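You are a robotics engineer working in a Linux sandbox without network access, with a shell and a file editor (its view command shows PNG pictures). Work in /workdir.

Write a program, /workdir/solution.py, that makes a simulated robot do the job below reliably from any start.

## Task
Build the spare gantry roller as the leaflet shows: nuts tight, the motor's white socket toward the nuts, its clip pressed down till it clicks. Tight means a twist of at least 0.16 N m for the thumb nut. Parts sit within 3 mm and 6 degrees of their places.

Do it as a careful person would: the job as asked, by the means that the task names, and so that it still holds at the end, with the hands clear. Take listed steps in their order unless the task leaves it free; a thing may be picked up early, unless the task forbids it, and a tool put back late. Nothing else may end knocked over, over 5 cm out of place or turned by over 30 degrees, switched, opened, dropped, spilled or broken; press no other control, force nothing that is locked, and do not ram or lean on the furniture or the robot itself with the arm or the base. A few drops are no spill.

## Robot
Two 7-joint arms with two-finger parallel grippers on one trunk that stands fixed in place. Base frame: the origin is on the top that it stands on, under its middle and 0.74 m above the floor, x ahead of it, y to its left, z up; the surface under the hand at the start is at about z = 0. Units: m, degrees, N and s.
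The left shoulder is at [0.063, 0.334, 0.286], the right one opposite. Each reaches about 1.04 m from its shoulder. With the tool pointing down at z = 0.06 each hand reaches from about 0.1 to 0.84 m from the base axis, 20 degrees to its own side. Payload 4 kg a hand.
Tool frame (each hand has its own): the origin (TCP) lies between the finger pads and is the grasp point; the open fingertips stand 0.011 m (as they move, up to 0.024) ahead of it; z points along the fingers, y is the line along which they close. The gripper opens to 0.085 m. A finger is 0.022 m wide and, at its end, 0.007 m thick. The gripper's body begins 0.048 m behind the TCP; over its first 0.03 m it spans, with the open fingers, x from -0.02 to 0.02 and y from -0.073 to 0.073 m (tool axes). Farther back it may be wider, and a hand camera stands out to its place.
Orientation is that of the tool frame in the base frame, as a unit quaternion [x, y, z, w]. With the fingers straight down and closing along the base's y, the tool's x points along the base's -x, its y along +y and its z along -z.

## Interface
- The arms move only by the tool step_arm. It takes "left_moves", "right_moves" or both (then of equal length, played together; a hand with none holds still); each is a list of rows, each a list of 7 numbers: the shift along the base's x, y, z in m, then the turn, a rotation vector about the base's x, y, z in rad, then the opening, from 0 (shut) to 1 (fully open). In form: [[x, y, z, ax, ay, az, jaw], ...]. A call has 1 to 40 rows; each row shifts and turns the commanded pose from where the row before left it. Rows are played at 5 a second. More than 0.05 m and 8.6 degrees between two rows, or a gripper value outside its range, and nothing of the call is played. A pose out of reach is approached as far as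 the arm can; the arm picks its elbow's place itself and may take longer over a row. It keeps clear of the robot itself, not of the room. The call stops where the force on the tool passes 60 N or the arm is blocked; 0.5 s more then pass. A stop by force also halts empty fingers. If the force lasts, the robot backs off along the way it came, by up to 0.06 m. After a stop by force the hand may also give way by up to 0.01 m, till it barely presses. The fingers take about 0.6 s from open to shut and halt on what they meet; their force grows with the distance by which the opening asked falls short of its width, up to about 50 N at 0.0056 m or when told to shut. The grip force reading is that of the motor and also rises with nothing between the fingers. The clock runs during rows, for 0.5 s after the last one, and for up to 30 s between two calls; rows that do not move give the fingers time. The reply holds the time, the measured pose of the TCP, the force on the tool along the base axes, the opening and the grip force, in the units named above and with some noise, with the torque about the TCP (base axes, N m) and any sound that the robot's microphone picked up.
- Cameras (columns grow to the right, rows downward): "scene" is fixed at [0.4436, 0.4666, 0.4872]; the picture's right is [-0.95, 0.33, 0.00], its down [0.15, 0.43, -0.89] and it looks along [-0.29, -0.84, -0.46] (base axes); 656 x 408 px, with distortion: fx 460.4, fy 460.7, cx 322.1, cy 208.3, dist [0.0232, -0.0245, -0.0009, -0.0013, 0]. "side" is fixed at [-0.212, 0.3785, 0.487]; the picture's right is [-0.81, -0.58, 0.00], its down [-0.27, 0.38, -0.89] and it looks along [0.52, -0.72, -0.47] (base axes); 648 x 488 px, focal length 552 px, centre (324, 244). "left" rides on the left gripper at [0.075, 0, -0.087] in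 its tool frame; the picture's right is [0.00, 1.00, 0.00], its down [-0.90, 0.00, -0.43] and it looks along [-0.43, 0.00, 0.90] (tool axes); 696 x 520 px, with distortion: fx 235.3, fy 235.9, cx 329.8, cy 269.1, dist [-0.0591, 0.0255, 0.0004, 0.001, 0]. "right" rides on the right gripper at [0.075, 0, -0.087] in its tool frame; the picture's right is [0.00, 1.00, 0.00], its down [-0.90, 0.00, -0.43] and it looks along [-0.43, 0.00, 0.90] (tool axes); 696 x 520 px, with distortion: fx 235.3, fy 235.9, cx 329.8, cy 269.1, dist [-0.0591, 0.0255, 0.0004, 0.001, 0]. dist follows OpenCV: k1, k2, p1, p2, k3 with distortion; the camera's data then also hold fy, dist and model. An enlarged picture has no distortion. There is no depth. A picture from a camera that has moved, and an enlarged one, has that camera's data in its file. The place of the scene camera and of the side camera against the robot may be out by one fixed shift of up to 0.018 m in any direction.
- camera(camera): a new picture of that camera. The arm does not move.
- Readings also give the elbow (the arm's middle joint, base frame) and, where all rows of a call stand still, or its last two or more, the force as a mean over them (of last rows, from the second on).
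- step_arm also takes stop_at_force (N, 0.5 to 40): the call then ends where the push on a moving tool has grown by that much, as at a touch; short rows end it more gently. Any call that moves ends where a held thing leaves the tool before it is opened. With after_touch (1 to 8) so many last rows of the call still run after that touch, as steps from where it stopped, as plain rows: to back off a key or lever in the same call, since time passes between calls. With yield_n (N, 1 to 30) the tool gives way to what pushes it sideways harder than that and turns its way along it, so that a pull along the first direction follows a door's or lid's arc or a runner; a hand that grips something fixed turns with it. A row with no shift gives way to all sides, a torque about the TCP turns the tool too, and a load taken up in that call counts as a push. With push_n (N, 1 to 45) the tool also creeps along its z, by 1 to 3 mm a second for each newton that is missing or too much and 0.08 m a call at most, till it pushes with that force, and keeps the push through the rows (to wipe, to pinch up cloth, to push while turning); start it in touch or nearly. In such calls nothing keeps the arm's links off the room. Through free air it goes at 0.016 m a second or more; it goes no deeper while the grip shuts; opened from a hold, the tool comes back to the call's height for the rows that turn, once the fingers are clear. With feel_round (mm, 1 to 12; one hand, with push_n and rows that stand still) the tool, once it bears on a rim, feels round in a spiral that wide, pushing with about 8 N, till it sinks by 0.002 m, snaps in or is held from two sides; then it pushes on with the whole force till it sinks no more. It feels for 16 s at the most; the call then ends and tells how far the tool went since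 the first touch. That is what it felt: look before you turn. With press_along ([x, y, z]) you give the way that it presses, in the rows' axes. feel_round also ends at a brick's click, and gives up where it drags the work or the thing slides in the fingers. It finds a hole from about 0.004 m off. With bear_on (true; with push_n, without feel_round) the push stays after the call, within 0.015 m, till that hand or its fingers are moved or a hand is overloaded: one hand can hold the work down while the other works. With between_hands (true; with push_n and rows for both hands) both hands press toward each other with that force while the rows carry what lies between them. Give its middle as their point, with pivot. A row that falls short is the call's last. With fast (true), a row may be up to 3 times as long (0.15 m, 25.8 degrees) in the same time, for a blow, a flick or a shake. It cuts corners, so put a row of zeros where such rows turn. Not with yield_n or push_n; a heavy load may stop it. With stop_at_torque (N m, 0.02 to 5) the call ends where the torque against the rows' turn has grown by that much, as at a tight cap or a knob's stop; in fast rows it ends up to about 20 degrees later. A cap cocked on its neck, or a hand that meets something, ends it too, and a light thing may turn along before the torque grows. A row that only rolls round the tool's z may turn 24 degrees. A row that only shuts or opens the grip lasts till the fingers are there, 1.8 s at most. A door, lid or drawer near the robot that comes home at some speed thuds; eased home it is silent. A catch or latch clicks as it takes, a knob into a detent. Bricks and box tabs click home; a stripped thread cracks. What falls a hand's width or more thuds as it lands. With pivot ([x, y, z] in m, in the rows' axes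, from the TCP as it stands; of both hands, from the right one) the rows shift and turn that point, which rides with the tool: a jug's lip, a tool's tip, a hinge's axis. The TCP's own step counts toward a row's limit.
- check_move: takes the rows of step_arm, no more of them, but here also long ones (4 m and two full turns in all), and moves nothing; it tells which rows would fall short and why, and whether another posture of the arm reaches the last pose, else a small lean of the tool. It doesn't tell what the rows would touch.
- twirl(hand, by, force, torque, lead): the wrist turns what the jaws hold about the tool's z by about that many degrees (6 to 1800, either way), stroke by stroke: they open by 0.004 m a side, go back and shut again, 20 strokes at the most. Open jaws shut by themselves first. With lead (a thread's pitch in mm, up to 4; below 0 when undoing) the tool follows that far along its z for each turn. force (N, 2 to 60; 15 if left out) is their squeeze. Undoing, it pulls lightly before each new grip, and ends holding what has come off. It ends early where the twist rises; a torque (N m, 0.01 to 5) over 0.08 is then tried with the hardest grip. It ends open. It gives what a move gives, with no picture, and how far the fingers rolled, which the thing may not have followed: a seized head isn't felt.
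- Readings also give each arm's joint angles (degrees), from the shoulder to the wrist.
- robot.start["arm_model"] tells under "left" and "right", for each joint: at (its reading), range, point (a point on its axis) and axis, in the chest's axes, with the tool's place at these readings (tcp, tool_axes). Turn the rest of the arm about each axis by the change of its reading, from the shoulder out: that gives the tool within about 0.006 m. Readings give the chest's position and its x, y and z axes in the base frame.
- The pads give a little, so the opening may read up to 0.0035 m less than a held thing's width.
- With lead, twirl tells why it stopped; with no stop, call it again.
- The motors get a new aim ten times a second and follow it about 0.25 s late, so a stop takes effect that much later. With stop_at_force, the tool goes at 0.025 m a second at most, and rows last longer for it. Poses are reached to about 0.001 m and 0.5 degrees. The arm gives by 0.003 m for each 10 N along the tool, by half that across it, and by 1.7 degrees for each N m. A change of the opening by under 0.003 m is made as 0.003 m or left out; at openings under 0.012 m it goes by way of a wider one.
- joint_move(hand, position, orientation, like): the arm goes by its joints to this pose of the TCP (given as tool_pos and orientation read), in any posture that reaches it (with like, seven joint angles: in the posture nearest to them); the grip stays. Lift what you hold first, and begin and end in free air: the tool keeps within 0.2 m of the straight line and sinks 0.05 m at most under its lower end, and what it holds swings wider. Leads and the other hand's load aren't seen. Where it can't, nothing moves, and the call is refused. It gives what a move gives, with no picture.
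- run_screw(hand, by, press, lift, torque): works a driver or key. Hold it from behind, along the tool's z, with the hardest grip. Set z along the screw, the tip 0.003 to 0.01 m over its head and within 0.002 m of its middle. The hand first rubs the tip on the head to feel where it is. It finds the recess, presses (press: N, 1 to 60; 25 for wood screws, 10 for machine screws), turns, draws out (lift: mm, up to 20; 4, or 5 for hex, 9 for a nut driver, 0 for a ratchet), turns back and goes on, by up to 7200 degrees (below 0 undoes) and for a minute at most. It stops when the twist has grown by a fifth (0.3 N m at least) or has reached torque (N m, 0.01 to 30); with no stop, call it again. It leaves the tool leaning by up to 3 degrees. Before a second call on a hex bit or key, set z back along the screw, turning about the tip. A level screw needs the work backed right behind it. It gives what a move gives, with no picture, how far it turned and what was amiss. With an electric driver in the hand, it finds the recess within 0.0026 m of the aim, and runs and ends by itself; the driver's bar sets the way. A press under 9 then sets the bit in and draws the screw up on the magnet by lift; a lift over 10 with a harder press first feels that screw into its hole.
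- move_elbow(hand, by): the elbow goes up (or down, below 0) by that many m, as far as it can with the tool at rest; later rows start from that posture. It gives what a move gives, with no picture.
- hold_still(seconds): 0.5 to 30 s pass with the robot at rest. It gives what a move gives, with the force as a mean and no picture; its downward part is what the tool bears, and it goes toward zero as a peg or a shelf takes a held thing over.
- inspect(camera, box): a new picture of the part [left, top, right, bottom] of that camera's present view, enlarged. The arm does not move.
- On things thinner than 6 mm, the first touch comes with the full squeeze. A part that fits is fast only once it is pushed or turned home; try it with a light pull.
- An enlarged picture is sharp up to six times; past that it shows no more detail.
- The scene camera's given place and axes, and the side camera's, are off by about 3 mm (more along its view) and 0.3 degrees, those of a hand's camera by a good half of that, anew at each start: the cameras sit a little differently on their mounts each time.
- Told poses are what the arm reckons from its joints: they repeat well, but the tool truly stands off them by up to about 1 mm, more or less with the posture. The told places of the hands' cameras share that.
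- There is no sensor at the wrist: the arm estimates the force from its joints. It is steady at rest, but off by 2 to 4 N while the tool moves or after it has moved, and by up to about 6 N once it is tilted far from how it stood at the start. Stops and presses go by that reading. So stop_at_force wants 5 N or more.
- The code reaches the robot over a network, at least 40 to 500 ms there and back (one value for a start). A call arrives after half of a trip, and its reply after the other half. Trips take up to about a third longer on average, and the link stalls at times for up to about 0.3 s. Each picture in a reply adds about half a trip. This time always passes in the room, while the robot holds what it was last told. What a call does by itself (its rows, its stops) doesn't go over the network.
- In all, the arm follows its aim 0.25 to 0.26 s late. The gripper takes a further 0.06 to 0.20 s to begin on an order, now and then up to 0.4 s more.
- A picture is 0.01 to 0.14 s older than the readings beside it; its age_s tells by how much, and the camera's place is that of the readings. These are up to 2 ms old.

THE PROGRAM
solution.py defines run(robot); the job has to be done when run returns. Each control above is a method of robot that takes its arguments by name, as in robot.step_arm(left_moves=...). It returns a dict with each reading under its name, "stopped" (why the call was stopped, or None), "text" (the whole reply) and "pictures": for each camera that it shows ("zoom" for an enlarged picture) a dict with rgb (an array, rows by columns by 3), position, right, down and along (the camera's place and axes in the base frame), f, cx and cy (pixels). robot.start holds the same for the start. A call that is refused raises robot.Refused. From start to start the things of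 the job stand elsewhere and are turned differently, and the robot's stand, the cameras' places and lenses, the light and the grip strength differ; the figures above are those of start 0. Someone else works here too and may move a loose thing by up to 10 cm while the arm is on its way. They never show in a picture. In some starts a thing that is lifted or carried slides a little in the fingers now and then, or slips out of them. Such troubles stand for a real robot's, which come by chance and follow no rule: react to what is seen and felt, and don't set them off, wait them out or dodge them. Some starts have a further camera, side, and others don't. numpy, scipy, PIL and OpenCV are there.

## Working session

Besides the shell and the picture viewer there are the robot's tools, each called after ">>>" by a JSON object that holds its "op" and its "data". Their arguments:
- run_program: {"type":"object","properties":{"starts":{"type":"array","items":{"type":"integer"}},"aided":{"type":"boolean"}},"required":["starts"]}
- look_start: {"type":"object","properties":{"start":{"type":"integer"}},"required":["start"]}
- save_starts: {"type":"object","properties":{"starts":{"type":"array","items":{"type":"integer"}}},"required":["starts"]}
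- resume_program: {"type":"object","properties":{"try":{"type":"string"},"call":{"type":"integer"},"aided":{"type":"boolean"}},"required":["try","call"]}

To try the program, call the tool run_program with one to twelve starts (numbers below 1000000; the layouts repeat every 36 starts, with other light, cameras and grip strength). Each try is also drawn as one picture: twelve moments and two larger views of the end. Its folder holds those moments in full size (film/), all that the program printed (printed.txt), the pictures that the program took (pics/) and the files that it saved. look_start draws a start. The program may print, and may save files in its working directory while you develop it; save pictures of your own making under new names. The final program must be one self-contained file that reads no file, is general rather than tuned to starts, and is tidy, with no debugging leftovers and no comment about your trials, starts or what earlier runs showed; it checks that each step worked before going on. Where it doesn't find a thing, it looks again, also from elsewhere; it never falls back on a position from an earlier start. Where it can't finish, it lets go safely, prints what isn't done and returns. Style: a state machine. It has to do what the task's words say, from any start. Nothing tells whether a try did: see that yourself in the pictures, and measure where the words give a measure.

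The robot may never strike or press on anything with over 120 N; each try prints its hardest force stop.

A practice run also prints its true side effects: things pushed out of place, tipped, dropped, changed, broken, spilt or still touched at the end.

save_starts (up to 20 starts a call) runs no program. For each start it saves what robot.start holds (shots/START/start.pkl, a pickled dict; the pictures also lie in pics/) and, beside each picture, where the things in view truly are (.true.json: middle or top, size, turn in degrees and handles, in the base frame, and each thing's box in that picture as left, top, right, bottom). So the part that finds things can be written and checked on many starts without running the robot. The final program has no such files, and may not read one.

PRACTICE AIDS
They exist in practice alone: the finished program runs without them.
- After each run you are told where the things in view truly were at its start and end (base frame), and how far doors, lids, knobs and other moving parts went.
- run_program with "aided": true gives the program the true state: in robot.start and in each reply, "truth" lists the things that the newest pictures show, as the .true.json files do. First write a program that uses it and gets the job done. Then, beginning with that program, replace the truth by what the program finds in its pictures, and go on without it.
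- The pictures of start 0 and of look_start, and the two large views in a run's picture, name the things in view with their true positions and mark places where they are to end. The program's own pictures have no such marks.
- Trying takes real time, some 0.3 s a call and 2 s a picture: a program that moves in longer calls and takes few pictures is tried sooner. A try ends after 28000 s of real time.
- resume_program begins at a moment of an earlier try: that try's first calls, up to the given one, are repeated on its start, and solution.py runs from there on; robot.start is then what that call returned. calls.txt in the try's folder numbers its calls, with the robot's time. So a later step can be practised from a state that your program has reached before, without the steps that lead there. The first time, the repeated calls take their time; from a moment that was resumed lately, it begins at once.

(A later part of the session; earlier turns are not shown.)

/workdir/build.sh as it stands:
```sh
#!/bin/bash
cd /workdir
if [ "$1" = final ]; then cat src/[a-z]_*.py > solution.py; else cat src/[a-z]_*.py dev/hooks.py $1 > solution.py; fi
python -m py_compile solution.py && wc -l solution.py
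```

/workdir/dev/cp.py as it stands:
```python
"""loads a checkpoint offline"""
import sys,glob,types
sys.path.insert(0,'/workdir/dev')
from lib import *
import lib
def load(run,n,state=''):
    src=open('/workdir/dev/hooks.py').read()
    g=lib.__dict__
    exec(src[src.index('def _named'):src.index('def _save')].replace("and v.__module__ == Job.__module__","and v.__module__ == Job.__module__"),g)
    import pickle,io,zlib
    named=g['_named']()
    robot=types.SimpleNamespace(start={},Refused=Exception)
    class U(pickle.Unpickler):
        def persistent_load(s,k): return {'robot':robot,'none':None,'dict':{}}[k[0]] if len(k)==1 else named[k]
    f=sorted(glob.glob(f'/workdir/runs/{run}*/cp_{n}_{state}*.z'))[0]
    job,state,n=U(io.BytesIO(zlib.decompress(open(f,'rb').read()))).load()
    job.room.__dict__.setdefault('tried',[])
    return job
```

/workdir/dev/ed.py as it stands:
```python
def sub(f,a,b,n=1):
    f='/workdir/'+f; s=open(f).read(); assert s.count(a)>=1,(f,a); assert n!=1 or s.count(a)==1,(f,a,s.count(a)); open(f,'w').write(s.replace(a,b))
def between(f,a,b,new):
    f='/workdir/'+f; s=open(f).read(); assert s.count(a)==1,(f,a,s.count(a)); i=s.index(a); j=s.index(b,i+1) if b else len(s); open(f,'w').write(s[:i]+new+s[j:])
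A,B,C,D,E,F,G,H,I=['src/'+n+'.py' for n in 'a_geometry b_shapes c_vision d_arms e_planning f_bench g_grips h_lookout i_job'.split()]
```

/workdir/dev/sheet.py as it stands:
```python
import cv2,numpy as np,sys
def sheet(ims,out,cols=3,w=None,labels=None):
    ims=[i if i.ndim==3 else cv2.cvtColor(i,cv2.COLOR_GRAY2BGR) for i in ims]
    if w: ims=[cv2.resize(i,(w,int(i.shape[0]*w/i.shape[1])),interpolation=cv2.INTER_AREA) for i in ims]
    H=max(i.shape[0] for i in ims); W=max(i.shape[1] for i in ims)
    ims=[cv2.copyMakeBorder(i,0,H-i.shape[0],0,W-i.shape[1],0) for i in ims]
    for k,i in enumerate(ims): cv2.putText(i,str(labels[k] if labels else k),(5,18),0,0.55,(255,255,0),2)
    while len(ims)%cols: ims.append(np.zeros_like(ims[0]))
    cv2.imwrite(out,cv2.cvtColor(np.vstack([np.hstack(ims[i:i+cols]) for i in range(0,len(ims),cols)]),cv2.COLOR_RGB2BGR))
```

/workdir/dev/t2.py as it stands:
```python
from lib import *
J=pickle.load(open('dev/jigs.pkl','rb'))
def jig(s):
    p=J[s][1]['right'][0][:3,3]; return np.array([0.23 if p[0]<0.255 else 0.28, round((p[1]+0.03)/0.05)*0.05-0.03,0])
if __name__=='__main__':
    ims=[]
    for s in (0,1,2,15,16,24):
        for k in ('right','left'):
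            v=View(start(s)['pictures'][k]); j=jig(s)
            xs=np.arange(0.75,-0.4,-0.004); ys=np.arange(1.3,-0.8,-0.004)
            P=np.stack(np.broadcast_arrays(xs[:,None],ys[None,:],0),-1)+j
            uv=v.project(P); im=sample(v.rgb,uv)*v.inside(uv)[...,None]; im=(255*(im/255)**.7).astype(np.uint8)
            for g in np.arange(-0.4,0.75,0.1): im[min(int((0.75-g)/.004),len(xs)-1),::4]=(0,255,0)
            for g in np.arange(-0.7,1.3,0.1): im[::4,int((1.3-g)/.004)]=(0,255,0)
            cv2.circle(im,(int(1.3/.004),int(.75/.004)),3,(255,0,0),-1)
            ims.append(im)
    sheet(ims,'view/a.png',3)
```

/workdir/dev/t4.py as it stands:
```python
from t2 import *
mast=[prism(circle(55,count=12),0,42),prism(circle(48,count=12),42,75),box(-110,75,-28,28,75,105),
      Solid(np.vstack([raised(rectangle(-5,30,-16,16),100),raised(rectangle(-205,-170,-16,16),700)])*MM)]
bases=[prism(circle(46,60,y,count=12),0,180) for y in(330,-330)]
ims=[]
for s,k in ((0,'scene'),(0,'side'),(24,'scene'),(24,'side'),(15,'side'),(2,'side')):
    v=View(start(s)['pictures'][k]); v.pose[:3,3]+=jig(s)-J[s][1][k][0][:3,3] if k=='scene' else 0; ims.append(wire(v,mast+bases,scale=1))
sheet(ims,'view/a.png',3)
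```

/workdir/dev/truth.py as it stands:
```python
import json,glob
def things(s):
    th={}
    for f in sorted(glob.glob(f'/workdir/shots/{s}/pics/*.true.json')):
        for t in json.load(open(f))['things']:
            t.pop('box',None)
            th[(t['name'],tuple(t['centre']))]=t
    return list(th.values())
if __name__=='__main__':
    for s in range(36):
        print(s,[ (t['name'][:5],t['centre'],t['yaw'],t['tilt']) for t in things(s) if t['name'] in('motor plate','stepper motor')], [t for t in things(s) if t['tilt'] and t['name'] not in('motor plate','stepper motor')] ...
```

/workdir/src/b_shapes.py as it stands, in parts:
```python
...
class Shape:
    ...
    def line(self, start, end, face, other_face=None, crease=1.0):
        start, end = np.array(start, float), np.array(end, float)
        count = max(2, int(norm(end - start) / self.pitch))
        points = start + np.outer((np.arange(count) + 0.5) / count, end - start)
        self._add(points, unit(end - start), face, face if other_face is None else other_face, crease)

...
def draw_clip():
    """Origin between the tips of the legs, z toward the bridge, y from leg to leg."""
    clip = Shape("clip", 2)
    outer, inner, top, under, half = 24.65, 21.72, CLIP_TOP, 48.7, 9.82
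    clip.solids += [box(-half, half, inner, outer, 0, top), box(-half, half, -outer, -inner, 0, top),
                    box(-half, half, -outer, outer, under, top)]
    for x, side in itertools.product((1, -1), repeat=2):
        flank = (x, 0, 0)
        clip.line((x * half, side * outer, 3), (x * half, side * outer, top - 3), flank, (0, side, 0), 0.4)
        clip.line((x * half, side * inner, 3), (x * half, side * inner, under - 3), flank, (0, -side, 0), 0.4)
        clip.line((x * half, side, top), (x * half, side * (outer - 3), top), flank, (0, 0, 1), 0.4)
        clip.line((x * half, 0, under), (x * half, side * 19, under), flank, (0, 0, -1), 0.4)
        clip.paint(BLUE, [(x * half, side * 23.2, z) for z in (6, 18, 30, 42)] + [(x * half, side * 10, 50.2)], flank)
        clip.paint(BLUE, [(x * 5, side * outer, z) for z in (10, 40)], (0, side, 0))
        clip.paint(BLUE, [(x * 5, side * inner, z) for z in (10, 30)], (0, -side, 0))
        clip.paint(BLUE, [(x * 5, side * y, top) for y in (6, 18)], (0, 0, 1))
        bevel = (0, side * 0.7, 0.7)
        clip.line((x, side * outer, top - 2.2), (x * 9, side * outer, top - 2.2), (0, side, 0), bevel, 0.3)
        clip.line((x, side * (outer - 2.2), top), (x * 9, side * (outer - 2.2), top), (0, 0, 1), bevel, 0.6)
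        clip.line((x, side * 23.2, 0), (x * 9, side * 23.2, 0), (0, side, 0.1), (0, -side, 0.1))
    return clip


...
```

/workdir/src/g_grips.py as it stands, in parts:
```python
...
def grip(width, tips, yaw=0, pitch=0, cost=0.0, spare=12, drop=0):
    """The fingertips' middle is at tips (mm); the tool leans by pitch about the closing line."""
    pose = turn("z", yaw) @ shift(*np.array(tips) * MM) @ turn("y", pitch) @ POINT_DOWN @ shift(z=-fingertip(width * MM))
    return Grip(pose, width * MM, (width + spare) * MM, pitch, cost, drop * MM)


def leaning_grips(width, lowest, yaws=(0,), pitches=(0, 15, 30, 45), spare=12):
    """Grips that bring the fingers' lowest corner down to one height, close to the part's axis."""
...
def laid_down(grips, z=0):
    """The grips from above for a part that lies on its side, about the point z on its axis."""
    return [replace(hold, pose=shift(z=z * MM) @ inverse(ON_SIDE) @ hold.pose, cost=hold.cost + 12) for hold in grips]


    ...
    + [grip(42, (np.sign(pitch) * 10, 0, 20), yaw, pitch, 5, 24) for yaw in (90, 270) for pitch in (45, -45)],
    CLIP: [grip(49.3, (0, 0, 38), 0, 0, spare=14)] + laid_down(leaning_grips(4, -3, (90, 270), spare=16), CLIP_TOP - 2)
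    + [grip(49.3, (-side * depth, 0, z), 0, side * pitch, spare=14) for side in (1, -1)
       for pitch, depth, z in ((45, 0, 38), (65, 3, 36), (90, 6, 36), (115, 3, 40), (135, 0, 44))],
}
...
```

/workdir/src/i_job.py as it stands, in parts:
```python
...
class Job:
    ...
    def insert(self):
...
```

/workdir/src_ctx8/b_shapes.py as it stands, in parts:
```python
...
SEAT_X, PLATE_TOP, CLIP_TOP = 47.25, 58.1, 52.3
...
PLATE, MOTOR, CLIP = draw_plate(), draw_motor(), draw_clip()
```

```bash
cd /workdir && cat /tmp/t2.py; echo ------; cat /tmp/t4.py; echo -----; cat dev/replay.py; echo ----; cat dev/sum.sh; ls runs | tail -30; df -h /workdir | tail -1
```

```text
import sys; sys.path.insert(0,'/workdir/dev')
from cp import *
import json,os
d='/workdir/runs/028_start14'
n=int(glob.glob(d+'/cp_40[5-8]_aim.z')[0].split('cp_')[1].split('_')[0]); j=load('028_start14',n,'aim')
calls=[int(l.split()[0][1:]) for l in open(d+'/log.txt') if l.startswith('#') and l.split()[4] in('inspect','camera')]
files=[f for f in sorted(glob.glob(d+'/pics/*.png'),key=lambda f:int(os.path.basename(f).split('_')[0])) if not os.path.basename(f).startswith('000')]
print(len(calls),len(files)); F=dict(zip(calls,files))
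def view(k):
    f=F[k]; p=json.load(open(f[:-4]+'.json')); p['rgb']=cv2.imread(f)[...,::-1].copy(); h=j.hand
    v=View(p,h.first_view.bench,h.solids()); v.pose=nudged(v.pose,h.offset)@inverse(CAMERA)@h.camera; return v
v=view(n+1); j.lookout.close_look=lambda *a:v; ih=j.in_hand
for k in range(3):
    f=j.lookout.in_fingers(j.hand,CLIP,ih); print((step_between(ih,f.pose)*[1e3,1e3,1e3,57.3,57.3,57.3]).round(1),f.support,f.colour); ih=f.pose
im=over(v,[(CLIP,f.pose)])
v2=view(n+2)
sheet([im,over(v2,[(PLATE,j.room.jig@shift(z=PLATE_TOP*MM))])],'/workdir/view/a.png',2)
play = np.array([4 * MM, 0.2 * MM, 4 * MM, 0.6 * DEG, 8 * DEG, 0.4 * DEG]); res=[]
for x,z,lean in itertools.product((-6,-3,0,3,6),(-4,0,3,6,10),(-24,-16,-8,0,8,16)):
    T=shift(x * MM, 0, z * MM) @ shift(z=0.015) @ turn("y", lean) @ shift(z=-0.015)@j.in_hand
    f=fit([v],CLIP,T,play,(2.5,1.5,1)); f=fit([v],CLIP,f.pose,play,(1.2,.8,.6,.4))
    d=step_between(j.in_hand,f.pose)*[1e3,1e3,1e3,57.3,57.3,57.3]
    if not any(norm(d-e)<2.5 for _,e,_ in res): res.append((f.score,d,f))
res.sort(key=lambda a:-a[0])
for s,d,f in res[:9]: print('%.2f'%s,d.round(1),'edges',CLIP.edges(f.pose,v.eye,v.blockers)[2].sum().round())
def big(T):
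    im=v.rgb.copy(); P,_,w=CLIP.edges(T,v.eye,v.blockers)
    for u,k in zip(v.project(carry(T,P)),w): cv2.circle(im,tuple(map(int,u)),2,(0,255,0) if k>.9 else (255,0,255),-1)
    return im[90:420,60:640].copy()
sheet([big(j.in_hand)]+[big(f.pose) for _,_,f in res[:5]],'/workdir/view/a.png',3)
------
import sys; sys.path.insert(0,'/workdir/dev')
from regress import *
ims=[];lab=[]
for name in ('026_start19','027_start26','027_start6','028_start24','028_start25','028_start5','030_start67'):
    r=Run(name)
    for n,k,l in cases(r):
        if k=='held' and 'clip' in l and r.d['views'][n]['tool'][2,3]>.14:
            a=redo(r,n,k,l); v=r.view(n); ih=[f for f in r.d['fits'] if n in f[0]][27][2]; T=v.meta['tool']@nudged(ih,a[1]/U)
            v.pose=v.meta['tool']@v.meta['camera']
            im=v.rgb.copy(); P,_,w=CLIP.edges(T,v.eye,v.blockers)
            for u,q in zip(v.project(carry(T,P)),w): cv2.circle(im,tuple(map(int,u)),3,(0,255,0) if q>.7 else (255,0,255),-1)
            ims.append(im); lab.append('%s %s %.2f'%(name[9:],a[1][[0,2,4]].round(1),a[2]))
sheet(ims,'/workdir/view/a.png',4,w=420,labels=lab)
-----
from lib import *
import json, os
SH={s.name:s for s in (JIG,BOARD,BASE,LEAFLET,*STOCK)}
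class Run:
    def __init__(s,name):
        s.dir=sorted(glob.glob(f'/workdir/runs/{name}*'))[0]; s.d=pickle.load(open(s.dir+'/dump.pkl','rb')); s.start=int(s.dir.split('start')[-1].split('_')[0])
        files=[f for f in sorted(glob.glob(s.dir+'/pics/*.png'),key=lambda f:int(os.path.basename(f).split('_')[0])) if not os.path.basename(f).startswith('000')]
        s.files=dict(zip(sorted(s.d['views']),files[-len(s.d['views']):]))
    def view(s,n):
        m=s.d['views'][n]; f=s.files[n]; p=json.load(open(f[:-4]+'.json')); p['rgb']=cv2.imread(f)[...,::-1].copy()
        v=View(p,m['bench'],[x.moved(m['tool']) for x in gripper(round(m['gap']/MM))[0]]+[Solid(c) for c in m['blockers']]); v.meta=m; v.number=n
        if 'mount' in m: v.pose=v.pose@m['mount']; m['camera']=CAMERA@m['mount']
        else: v.pose=m['pose']
        return v
    def room(s,n=None):
        r=Room(); r.jig=s.d['jig']; r.furniture=[Solid(c) for c in s.d['furniture']]; r.walls=[Solid(c) for c in s.d['walls']]
        r.clutter=None if s.d['clutter'] is None else cKDTree(s.d['clutter'])
        r.parts=[Part(SH[a],b,c,d) for a,b,c,d in s.d['parts']] if n is None else [Part(SH[a],b,1,d) for a,b,d in s.d['views'][n]['parts']]
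        return r
    def last_fit(s,n): 
        f=[f for f in s.d['fits'] if n in f[0]]; return f[-1] if f else None
    def show(s,ns,out='view/a.png',cols=4,w=490):
        ims=[]
        for n in ns:
            f=s.last_fit(n); ims.append(over(s.view(n),[(SH[f[1]],f[3])] if f else []))
        sheet(ims,out,cols,w=w,labels=list(ns))
if __name__=='__main__':
    r=Run(sys.argv[1]); ns=[int(a) for a in sys.argv[2:]] or sorted(r.files); r.show(ns,cols=min(len(ns),3 if len(ns)<10 else 5),w=660 if len(ns)<10 else 396)
----
#!/bin/bash
# short account of a run
for r in "$@"; do f=$(ls -d /workdir/runs/$r* | head -1); echo "--- $f"
python3 - $f/log.txt <<'X'
import sys,re
L=open(sys.argv[1]).read().split('\n'); last=''; out=[]
for l in L:
    if l.startswith('#'): last=' '.join(l.split()[:3])
    if l.startswith('plan'):
        m=re.match(r'plan (\w+) \[(.*?)\] (\w+) pitch (\S+) cost (\S+)',l); out.append('%s %s/%s/p%s/c%.0f%s'%((last.split() or [""])[0],m[1],m[3][0],m[4],float(m[5]),' ASIDE' if 'ASIDE' in l else ''))
    elif l.startswith(('TROUBLE','REFUSED','== seek','== give_up','== finish','Traceback','DROP','MAXRSS','== drag','== revisit')) or 'False' in l[:20] or 'heard' in l: out.append('\n'+last+' '+(l[:150] if 'heard' not in l else l[l.index('heard'):][:40])+'\n')
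    elif 'feel_round' in l: out.append('(feel)')
    elif l.startswith('held'):
        v=[float(x) for x in re.search(r'\[(.*?)\]',l)[1].split()]; s=float(re.search(r'sup([\d.]+)',l)[1])
        if s<.5 or max(map(abs,v[:3]))>2.5 or abs(v[4])>4: out.append('(%s)'%l[:70])
    elif l.startswith('locate') and float(re.search(r'sup([\d.]+)',l)[1])<.6: out.append('(%s)'%l[:120])
    elif l.startswith('seat') and float(re.search(r'sup([\d.]+)',l)[1])<.45: out.append('(%s)'%l[:70])
print(' '.join(out).replace('\n \n','\n').replace('\n ','\n'),last)
X
done
015_start3
016_start3
018_start3
019_start3
020_start3
021_start3
022_start7
023_start2
024_start7
025_start36
026_start19
027_start26
027_start6
028_start14
028_start17
028_start24
028_start25
028_start31
028_start32
028_start33
028_start5
029_start17
030_start37
030_start50
030_start53
030_start59
030_start67
030_start68
030_start69
030_start72
/dev/vda        252G  3.9G   78G   5% /
```

```bash
cd /workdir && cp -r src src_ctx10 && python /tmp/t2.py && python /tmp/t4.py
```

```text
350 350
[1.4 0.1 3.4 0.2 2.5 0.1] 0.6928483848022664 1.0
[-0.5  0.   0.5  0.1 -0.2  0.1] 0.7233804318225775 1.0
[-2.   0.1  2.2  0.4 -0.3  0.4] 0.7800694743577364 1.0
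0.79 [-1.1 -0.1  6.1 -0.8  2.  -0.4] edges 74.0
0.74 [11.3  0.1 10.9  0.1 16.5  0.2] edges 66.0
0.74 [ 3.6 -0.1  9.8 -0.9  8.8 -0.3] edges 64.0
0.72 [5.5 0.1 7.4 0.2 9.  0.2] edges 65.0
0.71 [ 0.9  0.   3.9 -0.3  2.3 -0.1] edges 75.0
0.70 [-2.2  0.2  4.8  0.7 -0.   0.6] edges 74.0
0.68 [ 1.9 -0.1  5.3 -0.3  4.2 -0.1] edges 74.0
0.61 [-0.6 -0.1  2.3 -0.2 -0.3 -0.1] edges 75.0
0.61 [10.1 -0.1 12.9 -1.  16.5  0. ] edges 65.0
```

View /workdir/view/a.png

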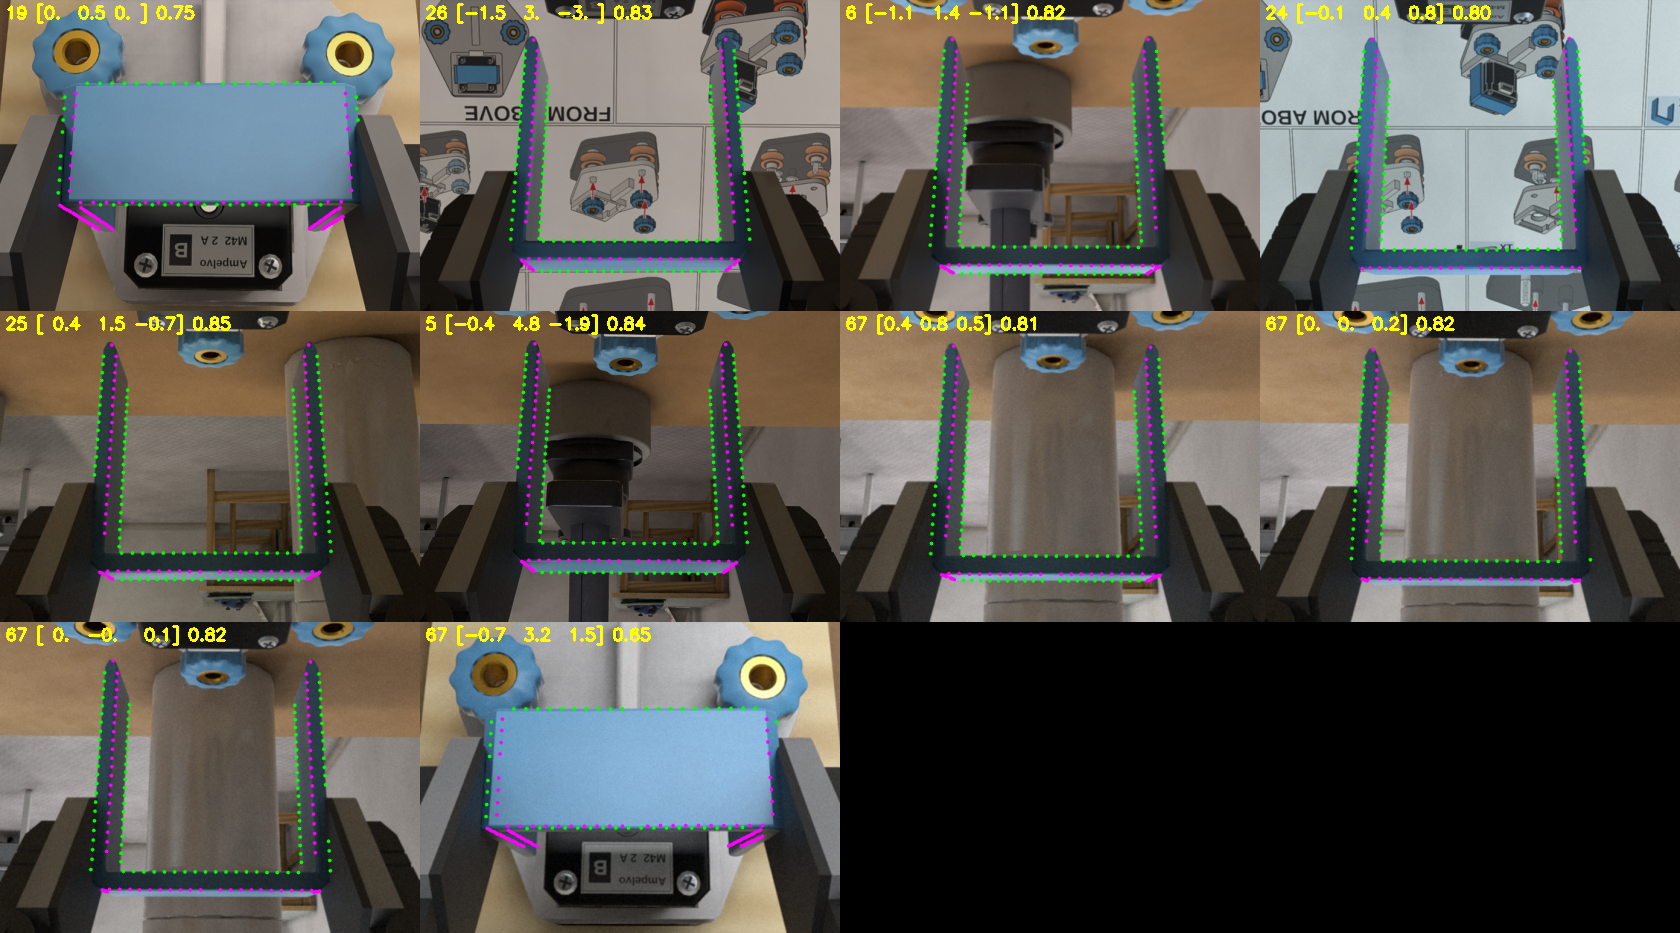

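```bash
cd /workdir && python - <<'E'
import sys; sys.path.insert(0,'/workdir/dev')
from ed import *
sub(G,'''    CLIP: [grip(49.3, (0, 0, 38), 0, 0, spare=14)] + laid_down(leaning_grips(4, -3, (90, 270), spare=16), CLIP_TOP - 2)
    + [grip(49.3, (-side * depth, 0, z), 0, side * pitch, spare=14) for side in (1, -1)
''','''    CLIP: [grip(49.3, (0, 0, 38), 0, 0, 8, 14)] + laid_down(leaning_grips(4, -3, (90, 270), spare=16), CLIP_TOP - 2)
    + [grip(49.3, (-side * depth, 0, z), 0, side * pitch, 8 * (side > 0), 14) for side in (1, -1)
''')
sub(B,'''        clip.line((x * half, side, top), (x * half, side * (outer - 3), top), flank, (0, 0, 1), 0.4)
''','''        clip.line((x * half, side, top - 0.7), (x * half, side * (outer - 3), top - 0.7), flank, (x * 0.7, 0, 0.7), 0.3)
        clip.line((x * (half - 0.7), side, top), (x * (half - 0.7), side * (outer - 3), top), (0, 0, 1), (x * 0.7, 0, 0.7), 0.3)
''')
E
python /tmp/t2.py && python /tmp/t4.py
```

```text
350 350
[1.8 0.1 3.  0.1 2.4 0.2] 0.7052674331285322 1.0
[ 0.  0. -0. -0. -0. -0.] 0.704974017049724 1.0
[-0.  0.  0.  0. -0. -0.] 0.7052443005045804 1.0
0.70 [11.6  0.  10.3  0.1 16.4  0.2] edges 78.0
0.68 [ 6.1 -0.   6.7 -0.1  9.   0.1] edges 83.0
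0.67 [3.4 0.  4.6 0.2 5.1 0.1] edges 83.0
0.65 [ 1.4 -0.   3.4 -0.2  2.3 -0. ] edges 85.0
0.64 [ 0.2 -0.1  6.9 -0.9  3.6 -0.3] edges 83.0
0.61 [-0.   0.1  1.5  0.2 -0.3  0.2] edges 87.0
0.60 [ 3.6 -0.1  9.7 -1.   8.5 -0.1] edges 77.0
0.58 [-1.3 -0.1  3.8 -0.5  0.2 -0.2] edges 85.0
0.53 [-3.   0.1 -4.6  0.1 -7.2  0.1] edges 90.0
```

View /workdir/view/a.png

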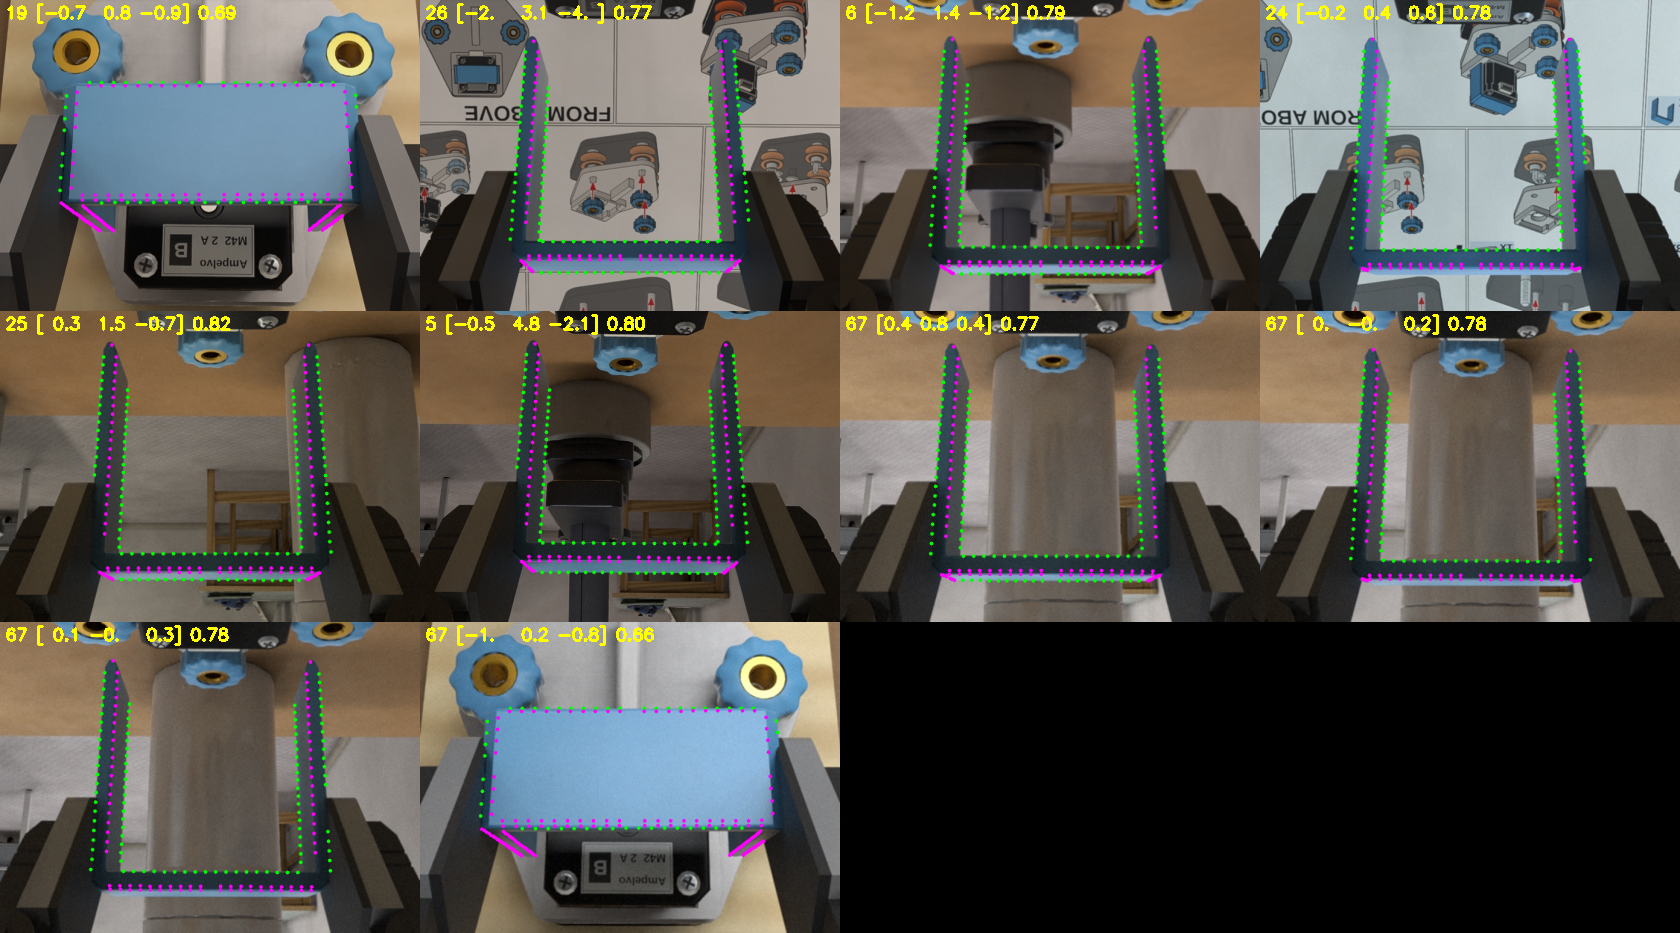

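```bash
cd /workdir && cat dev/regress.py | head -70
```

```text
"""re-runs locate / in_fingers / shows_seated / jig_from on saved pictures; usage: regress.py OUT.pkl kinds run..."""
from replay import *
import types,re
U=np.array([1e3,1e3,1e3,57.3,57.3,57.3])
def cases(r):
    n=0
    for l in open(r.dir+'/log.txt'):
        w=l.split()
        if l.startswith('#') and w[4] in('inspect','camera'): n=int(w[0][1:])
        if w and w[0] in('held','locate','on_seat','seat') and n in r.files: yield n,w[0],l.strip()
def redo(r,n,kind,l):
    v=r.view(n); room=r.room(n); room.jig=v.meta['jig']; w=l.split()
    hand=types.SimpleNamespace(pose=v.meta['tool'],camera=v.meta['camera'],solids=lambda T:[x.moved(T) for x in gripper(round(v.meta['gap']/MM))[0]])
    L=Lookout.__new__(Lookout); L.close_look=lambda *a:v; L.room=room
    fs=[f for f in r.d['fits'] if n in f[0]]
    if kind=='held':
        sh=SH[w[1]]; ih=fs[27][2]; f=L.in_fingers(hand,sh,ih); return sh.name,step_between(ih,f.pose)*U,f.support,f.score
    if kind=='locate':
        sh=SH[w[1]]; p=min((p for p in room.parts if p.shape is sh and not p.seated),key=lambda p:norm(p.pose[:3,3]-fs[0][2][:3,3]))
        f=L.locate(hand,p); return sh.name,step_between(p.pose,f.pose)*U,f.support,f.score
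    if kind=='on_seat':
        sh=SH[w[1]]; seat=min((room.jig@s for a,S in STEPS if a is sh for s in S),key=lambda s:norm(s[:3,3]-fs[0][2][:3,3]))
        p=min((p for p in room.parts if p.shape is sh and not p.seated),key=lambda p:norm(p.pose[:3,3]-seat[:3,3]),default=Part(sh,seat))
        f=pin_down(v,sh,seat,.003,room.small_things(p)); return sh.name,step_between(seat,f.pose)*U*(1,1,1,1,1,sh not in ROUND),f.support,f.score
    if kind=='seat':
        k=[f for f in r.d['fits'] if n-1 in f[0]]
        held=SH[k[-1][1]].placed(hand.pose@k[-1][3]) if k else []
        T=L.jig_from(hand,held); return 'jig',step_between(room.jig,T)*U,1.0*(T is not room.jig),1
if __name__=='__main__':
    if sys.argv[1]=='cmp':
        a,b=(pickle.load(open(f,'rb')) for f in sys.argv[2:4]); groups={}
        for k in a:
            if k in b: groups.setdefault((k[2],a[k][0]),[]).append((k,a[k],b[k]))
        for g,rows in sorted(groups.items()):
            A,B=(np.array([x[i][3] for x in rows]) for i in (1,2)); D=np.array([abs(x[1][1]-x[2][1]) for x in rows])
            print(g,len(rows),'score p5/50 %s -> %s'%(np.percentile(A,(5,50)).round(2),np.percentile(B,(5,50)).round(2)),'shift p90',np.percentile(D,90,axis=0).round(1))
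            for k,x,y in rows:
                d=abs(x[1]-y[1])
                if d[:2].max()>.8 or d[2]>2 or d[3:5].max()>4 or (x[3]>.5)!=(y[3]>.5): print('    ',k[0][:3]+k[0][9:],k[1],x[1].round(1),'%.2f'%x[3],'->',y[1].round(1),'%.2f'%y[3])
    else:
        out={}
        for name in sys.argv[3:]:
            r=Run(name)
            for n,kind,l in cases(r):
                if kind in sys.argv[2].split(','):
                    try: out[name,n,kind]=redo(r,n,kind,l)
                    except Exception as e: print(name,n,kind,repr(e))
        pickle.dump(out,open(sys.argv[1],'wb'))
```

```bash
cd /workdir && sed -i "s/if kind in sys.argv\[2\].split(','):/if kind in sys.argv[2].split(',') and os.environ.get('ONLY','') in l:/" dev/regress.py && R="026_start19 027_start26 027_start6 028_start24 028_start25 028_start5 028_start14 030_start67" && (ONLY=clip SRC=/workdir/src_ctx10 python dev/regress.py /tmp/ra.pkl locate,on_seat $R & ONLY=clip python dev/regress.py /tmp/rb.pkl locate,on_seat $R; wait) && python dev/regress.py cmp /tmp/ra.pkl /tmp/rb.pkl
```

```text
Traceback (most recent call last):
  File "/workdir/dev/regress.py", line 2, in <module>
    from replay import *
  File "/workdir/dev/replay.py", line 1, in <module>
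    from lib import *
  File "/workdir/dev/lib.py", line 8, in <module>
    np.set_printoptions(precision=4, suppress=True, linewidth=200)
    ^^
NameError: name 'np' is not defined
Traceback (most recent call last):
  File "/workdir/dev/regress.py", line 43, in <module>
    r=Run(name)
  File "/workdir/dev/replay.py", line 6, in __init__
    s.dir=sorted(glob.glob(f'/workdir/runs/{name}*'))[0]; s.d=pickle.load(open(s.dir+'/dump.pkl','rb')); s.start=int(s.dir.split('start')[-1].split('_')[0])
                                                                          ~~~~^^^^^^^^^^^^^^^^^^^^^^^^
FileNotFoundError: [Errno 2] No such file or directory: '/workdir/runs/028_start14/dump.pkl'
Traceback (most recent call last):
  File "/workdir/dev/regress.py", line 31, in <module>
    a,b=(pickle.load(open(f,'rb')) for f in sys.argv[2:4]); groups={}
    ^^^
  File "/workdir/dev/regress.py", line 31, in <genexpr>
    a,b=(pickle.load(open(f,'rb')) for f in sys.argv[2:4]); groups={}
                     ~~~~^^^^^^^^
FileNotFoundError: [Errno 2] No such file or directory: '/tmp/ra.pkl'
```

```bash
cd /workdir && head -9 dev/lib.py; R="026_start19 027_start26 027_start6 028_start24 028_start25 028_start5 030_start67" && (ONLY=clip SRC=src_ctx10 python dev/regress.py /tmp/ra.pkl locate,on_seat $R & ONLY=clip python dev/regress.py /tmp/rb.pkl locate,on_seat $R; wait) && python dev/regress.py cmp /tmp/ra.pkl /tmp/rb.pkl
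```

```text
"""loads src/*.py into one namespace for offline work"""
import glob, pickle, sys, time
sys.path.insert(0,'/workdir/dev')
for _f in sorted(glob.glob('/workdir/'+__import__('os').environ.get('SRC','src')+'/[a-z]_*.py')):
    exec(compile(open(_f).read(),_f,'exec'))
from sheet import sheet
from truth import things
np.set_printoptions(precision=4, suppress=True, linewidth=200)
def start(s): return pickle.load(open(f'/workdir/shots/{s}/start.pkl','rb'))
('locate', 'clip') 15 score p5/50 [0.7  0.86] -> [0.66 0.77] shift p90 [0.6 0.7 0.3 0.4 0.5 0. ]
('on_seat', 'clip') 11 score p5/50 [0.39 0.74] -> [0.43 0.56] shift p90 [0.6 0.8 0.3 0.1 0.3 1.5]
     03067 471 [-0.1 -0.4  0.5  0.4 -0.  -4.8] 0.36 -> [-6.6  0.4  0.1 -0.   0.1  1.3] 0.49
     03067 501 [ 0.   1.3  1.5 -0.  -0.3 -0.6] 0.72 -> [-0.6 -0.4  1.3  0.1  0.2 -0.5] 0.56
     03067 511 [ 0.1 -0.1  0.1  0.   0.4 -0.7] 0.67 -> [ 0.2 -0.1  0.2  0.   0.3 -0.5] 0.49
```

```bash
cd /workdir && python - <<'E'
import sys; sys.path.insert(0,'/workdir/dev')
from ed import *
sub(B,'''(0, 0, 1), (x * 0.7, 0, 0.7), 0.3)''','''(0, 0, 1), (x * 0.7, 0, 0.7), 0.1)''')
sub(B,'''flank, (x * 0.7, 0, 0.7), 0.3)''','''flank, (x * 0.7, 0, 0.7), 0.4)''')
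E
R="026_start19 027_start26 027_start6 028_start24 028_start25 028_start5 030_start67"; (ONLY=clip python dev/regress.py /tmp/rb.pkl locate,on_seat $R & python /tmp/t2.py; wait) && python dev/regress.py cmp /tmp/ra.pkl /tmp/rb.pkl; python - <<'E'
import pickle
a,b=(pickle.load(open(f,'rb')) for f in ('/tmp/ra.pkl','/tmp/rb.pkl'))
for k in a:
    if k[2]=='on_seat': print(k,a[k][1].round(1),'%.2f %.2f'%(a[k][3],b[k][3]))
E
```

```text
350 350
[1.7 0.1 3.1 0.1 2.4 0.2] 0.7241906574469527 1.0
[-0.  0.  0. -0. -0.  0.] 0.7250107193198612 1.0
[ 0.  0. -0. -0.  0. -0.] 0.7253960657186945 1.0
0.76 [6.1 0.  6.7 0.1 9.  0.2] edges 70.0
0.73 [1.7 0.1 3.  0.1 2.4 0.2] edges 80.0
0.71 [-0.7 -0.1  5.7 -0.8  1.9 -0.4] edges 77.0
0.68 [11.5  0.  10.4 -0.  16.5  0.1] edges 74.0
0.68 [ 3.7 -0.1  9.7 -0.9  8.7 -0.3] edges 68.0
0.65 [ 0.   0.   0.9  0.  -0.6  0.1] edges 81.0
0.63 [-1.9  0.3  3.6  0.9 -0.6  0.6] edges 79.0
0.54 [10.3 -0.1 13.1 -0.8 17.1 -0.3] edges 69.0
0.54 [-2.3  0.1 -3.2  0.1 -5.6  0.1] edges 83.0
('locate', 'clip') 15 score p5/50 [0.7  0.86] -> [0.64 0.77] shift p90 [0.5 0.5 0.2 0.2 0.3 0. ]
('on_seat', 'clip') 11 score p5/50 [0.39 0.74] -> [0.42 0.6 ] shift p90 [0.6 0.8 0.3 0.1 0.2 1.5]
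     03067 471 [-0.1 -0.4  0.5  0.4 -0.  -4.8] 0.36 -> [-6.7  0.5  0.  -0.   0.1  0.7] 0.46
     03067 501 [ 0.   1.3  1.5 -0.  -0.3 -0.6] 0.72 -> [-0.6 -0.5  1.2  0.1  0.1 -0.5] 0.60
('026_start19', 515, 'on_seat') [ 1.5 -0.3 -0.1 -0.1 -0.1 -0.3] 0.86 0.77
('027_start26', 338, 'on_seat') [ 0.4  0.   2.4 -0.5  0.6 -0.7] 0.89 0.84
('027_start6', 372, 'on_seat') [ 1.2  0.  -0.5 -0.1  1.2 -0.2] 0.74 0.65
('028_start24', 434, 'on_seat') [ 2.3  0.9  0.4  0.3  0.4 -0.6] 0.74 0.58
('028_start25', 448, 'on_seat') [1.4 0.1 0.4 0.2 0.3 0.2] 0.74 0.61
('028_start5', 404, 'on_seat') [ 0.8  0.5  0.1 -0.2  1.1 -0.4] 0.76 0.67
('030_start67', 471, 'on_seat') [-0.1 -0.4  0.5  0.4 -0.  -4.8] 0.36 0.46
('030_start67', 477, 'on_seat') [-0.1 -0.2  0.1  0.1 -0.2 -3.1] 0.47 0.42
('030_start67', 483, 'on_seat') [-0.3 -0.6  0.3  0.2 -0.1 -3. ] 0.42 0.42
('030_start67', 501, 'on_seat') [ 0.   1.3  1.5 -0.  -0.3 -0.6] 0.72 0.60
('030_start67', 511, 'on_seat') [ 0.1 -0.1  0.1  0.   0.4 -0.7] 0.67 0.54
```

```bash
cd /workdir && cp src_ctx10/b_shapes.py src/b_shapes.py && ./build.sh; free -m
```

```text
2466 solution.py
               total        used        free      shared  buff/cache   available
Mem:            3984         361        3360          13         496        3623
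Swap:              0           0           0
```

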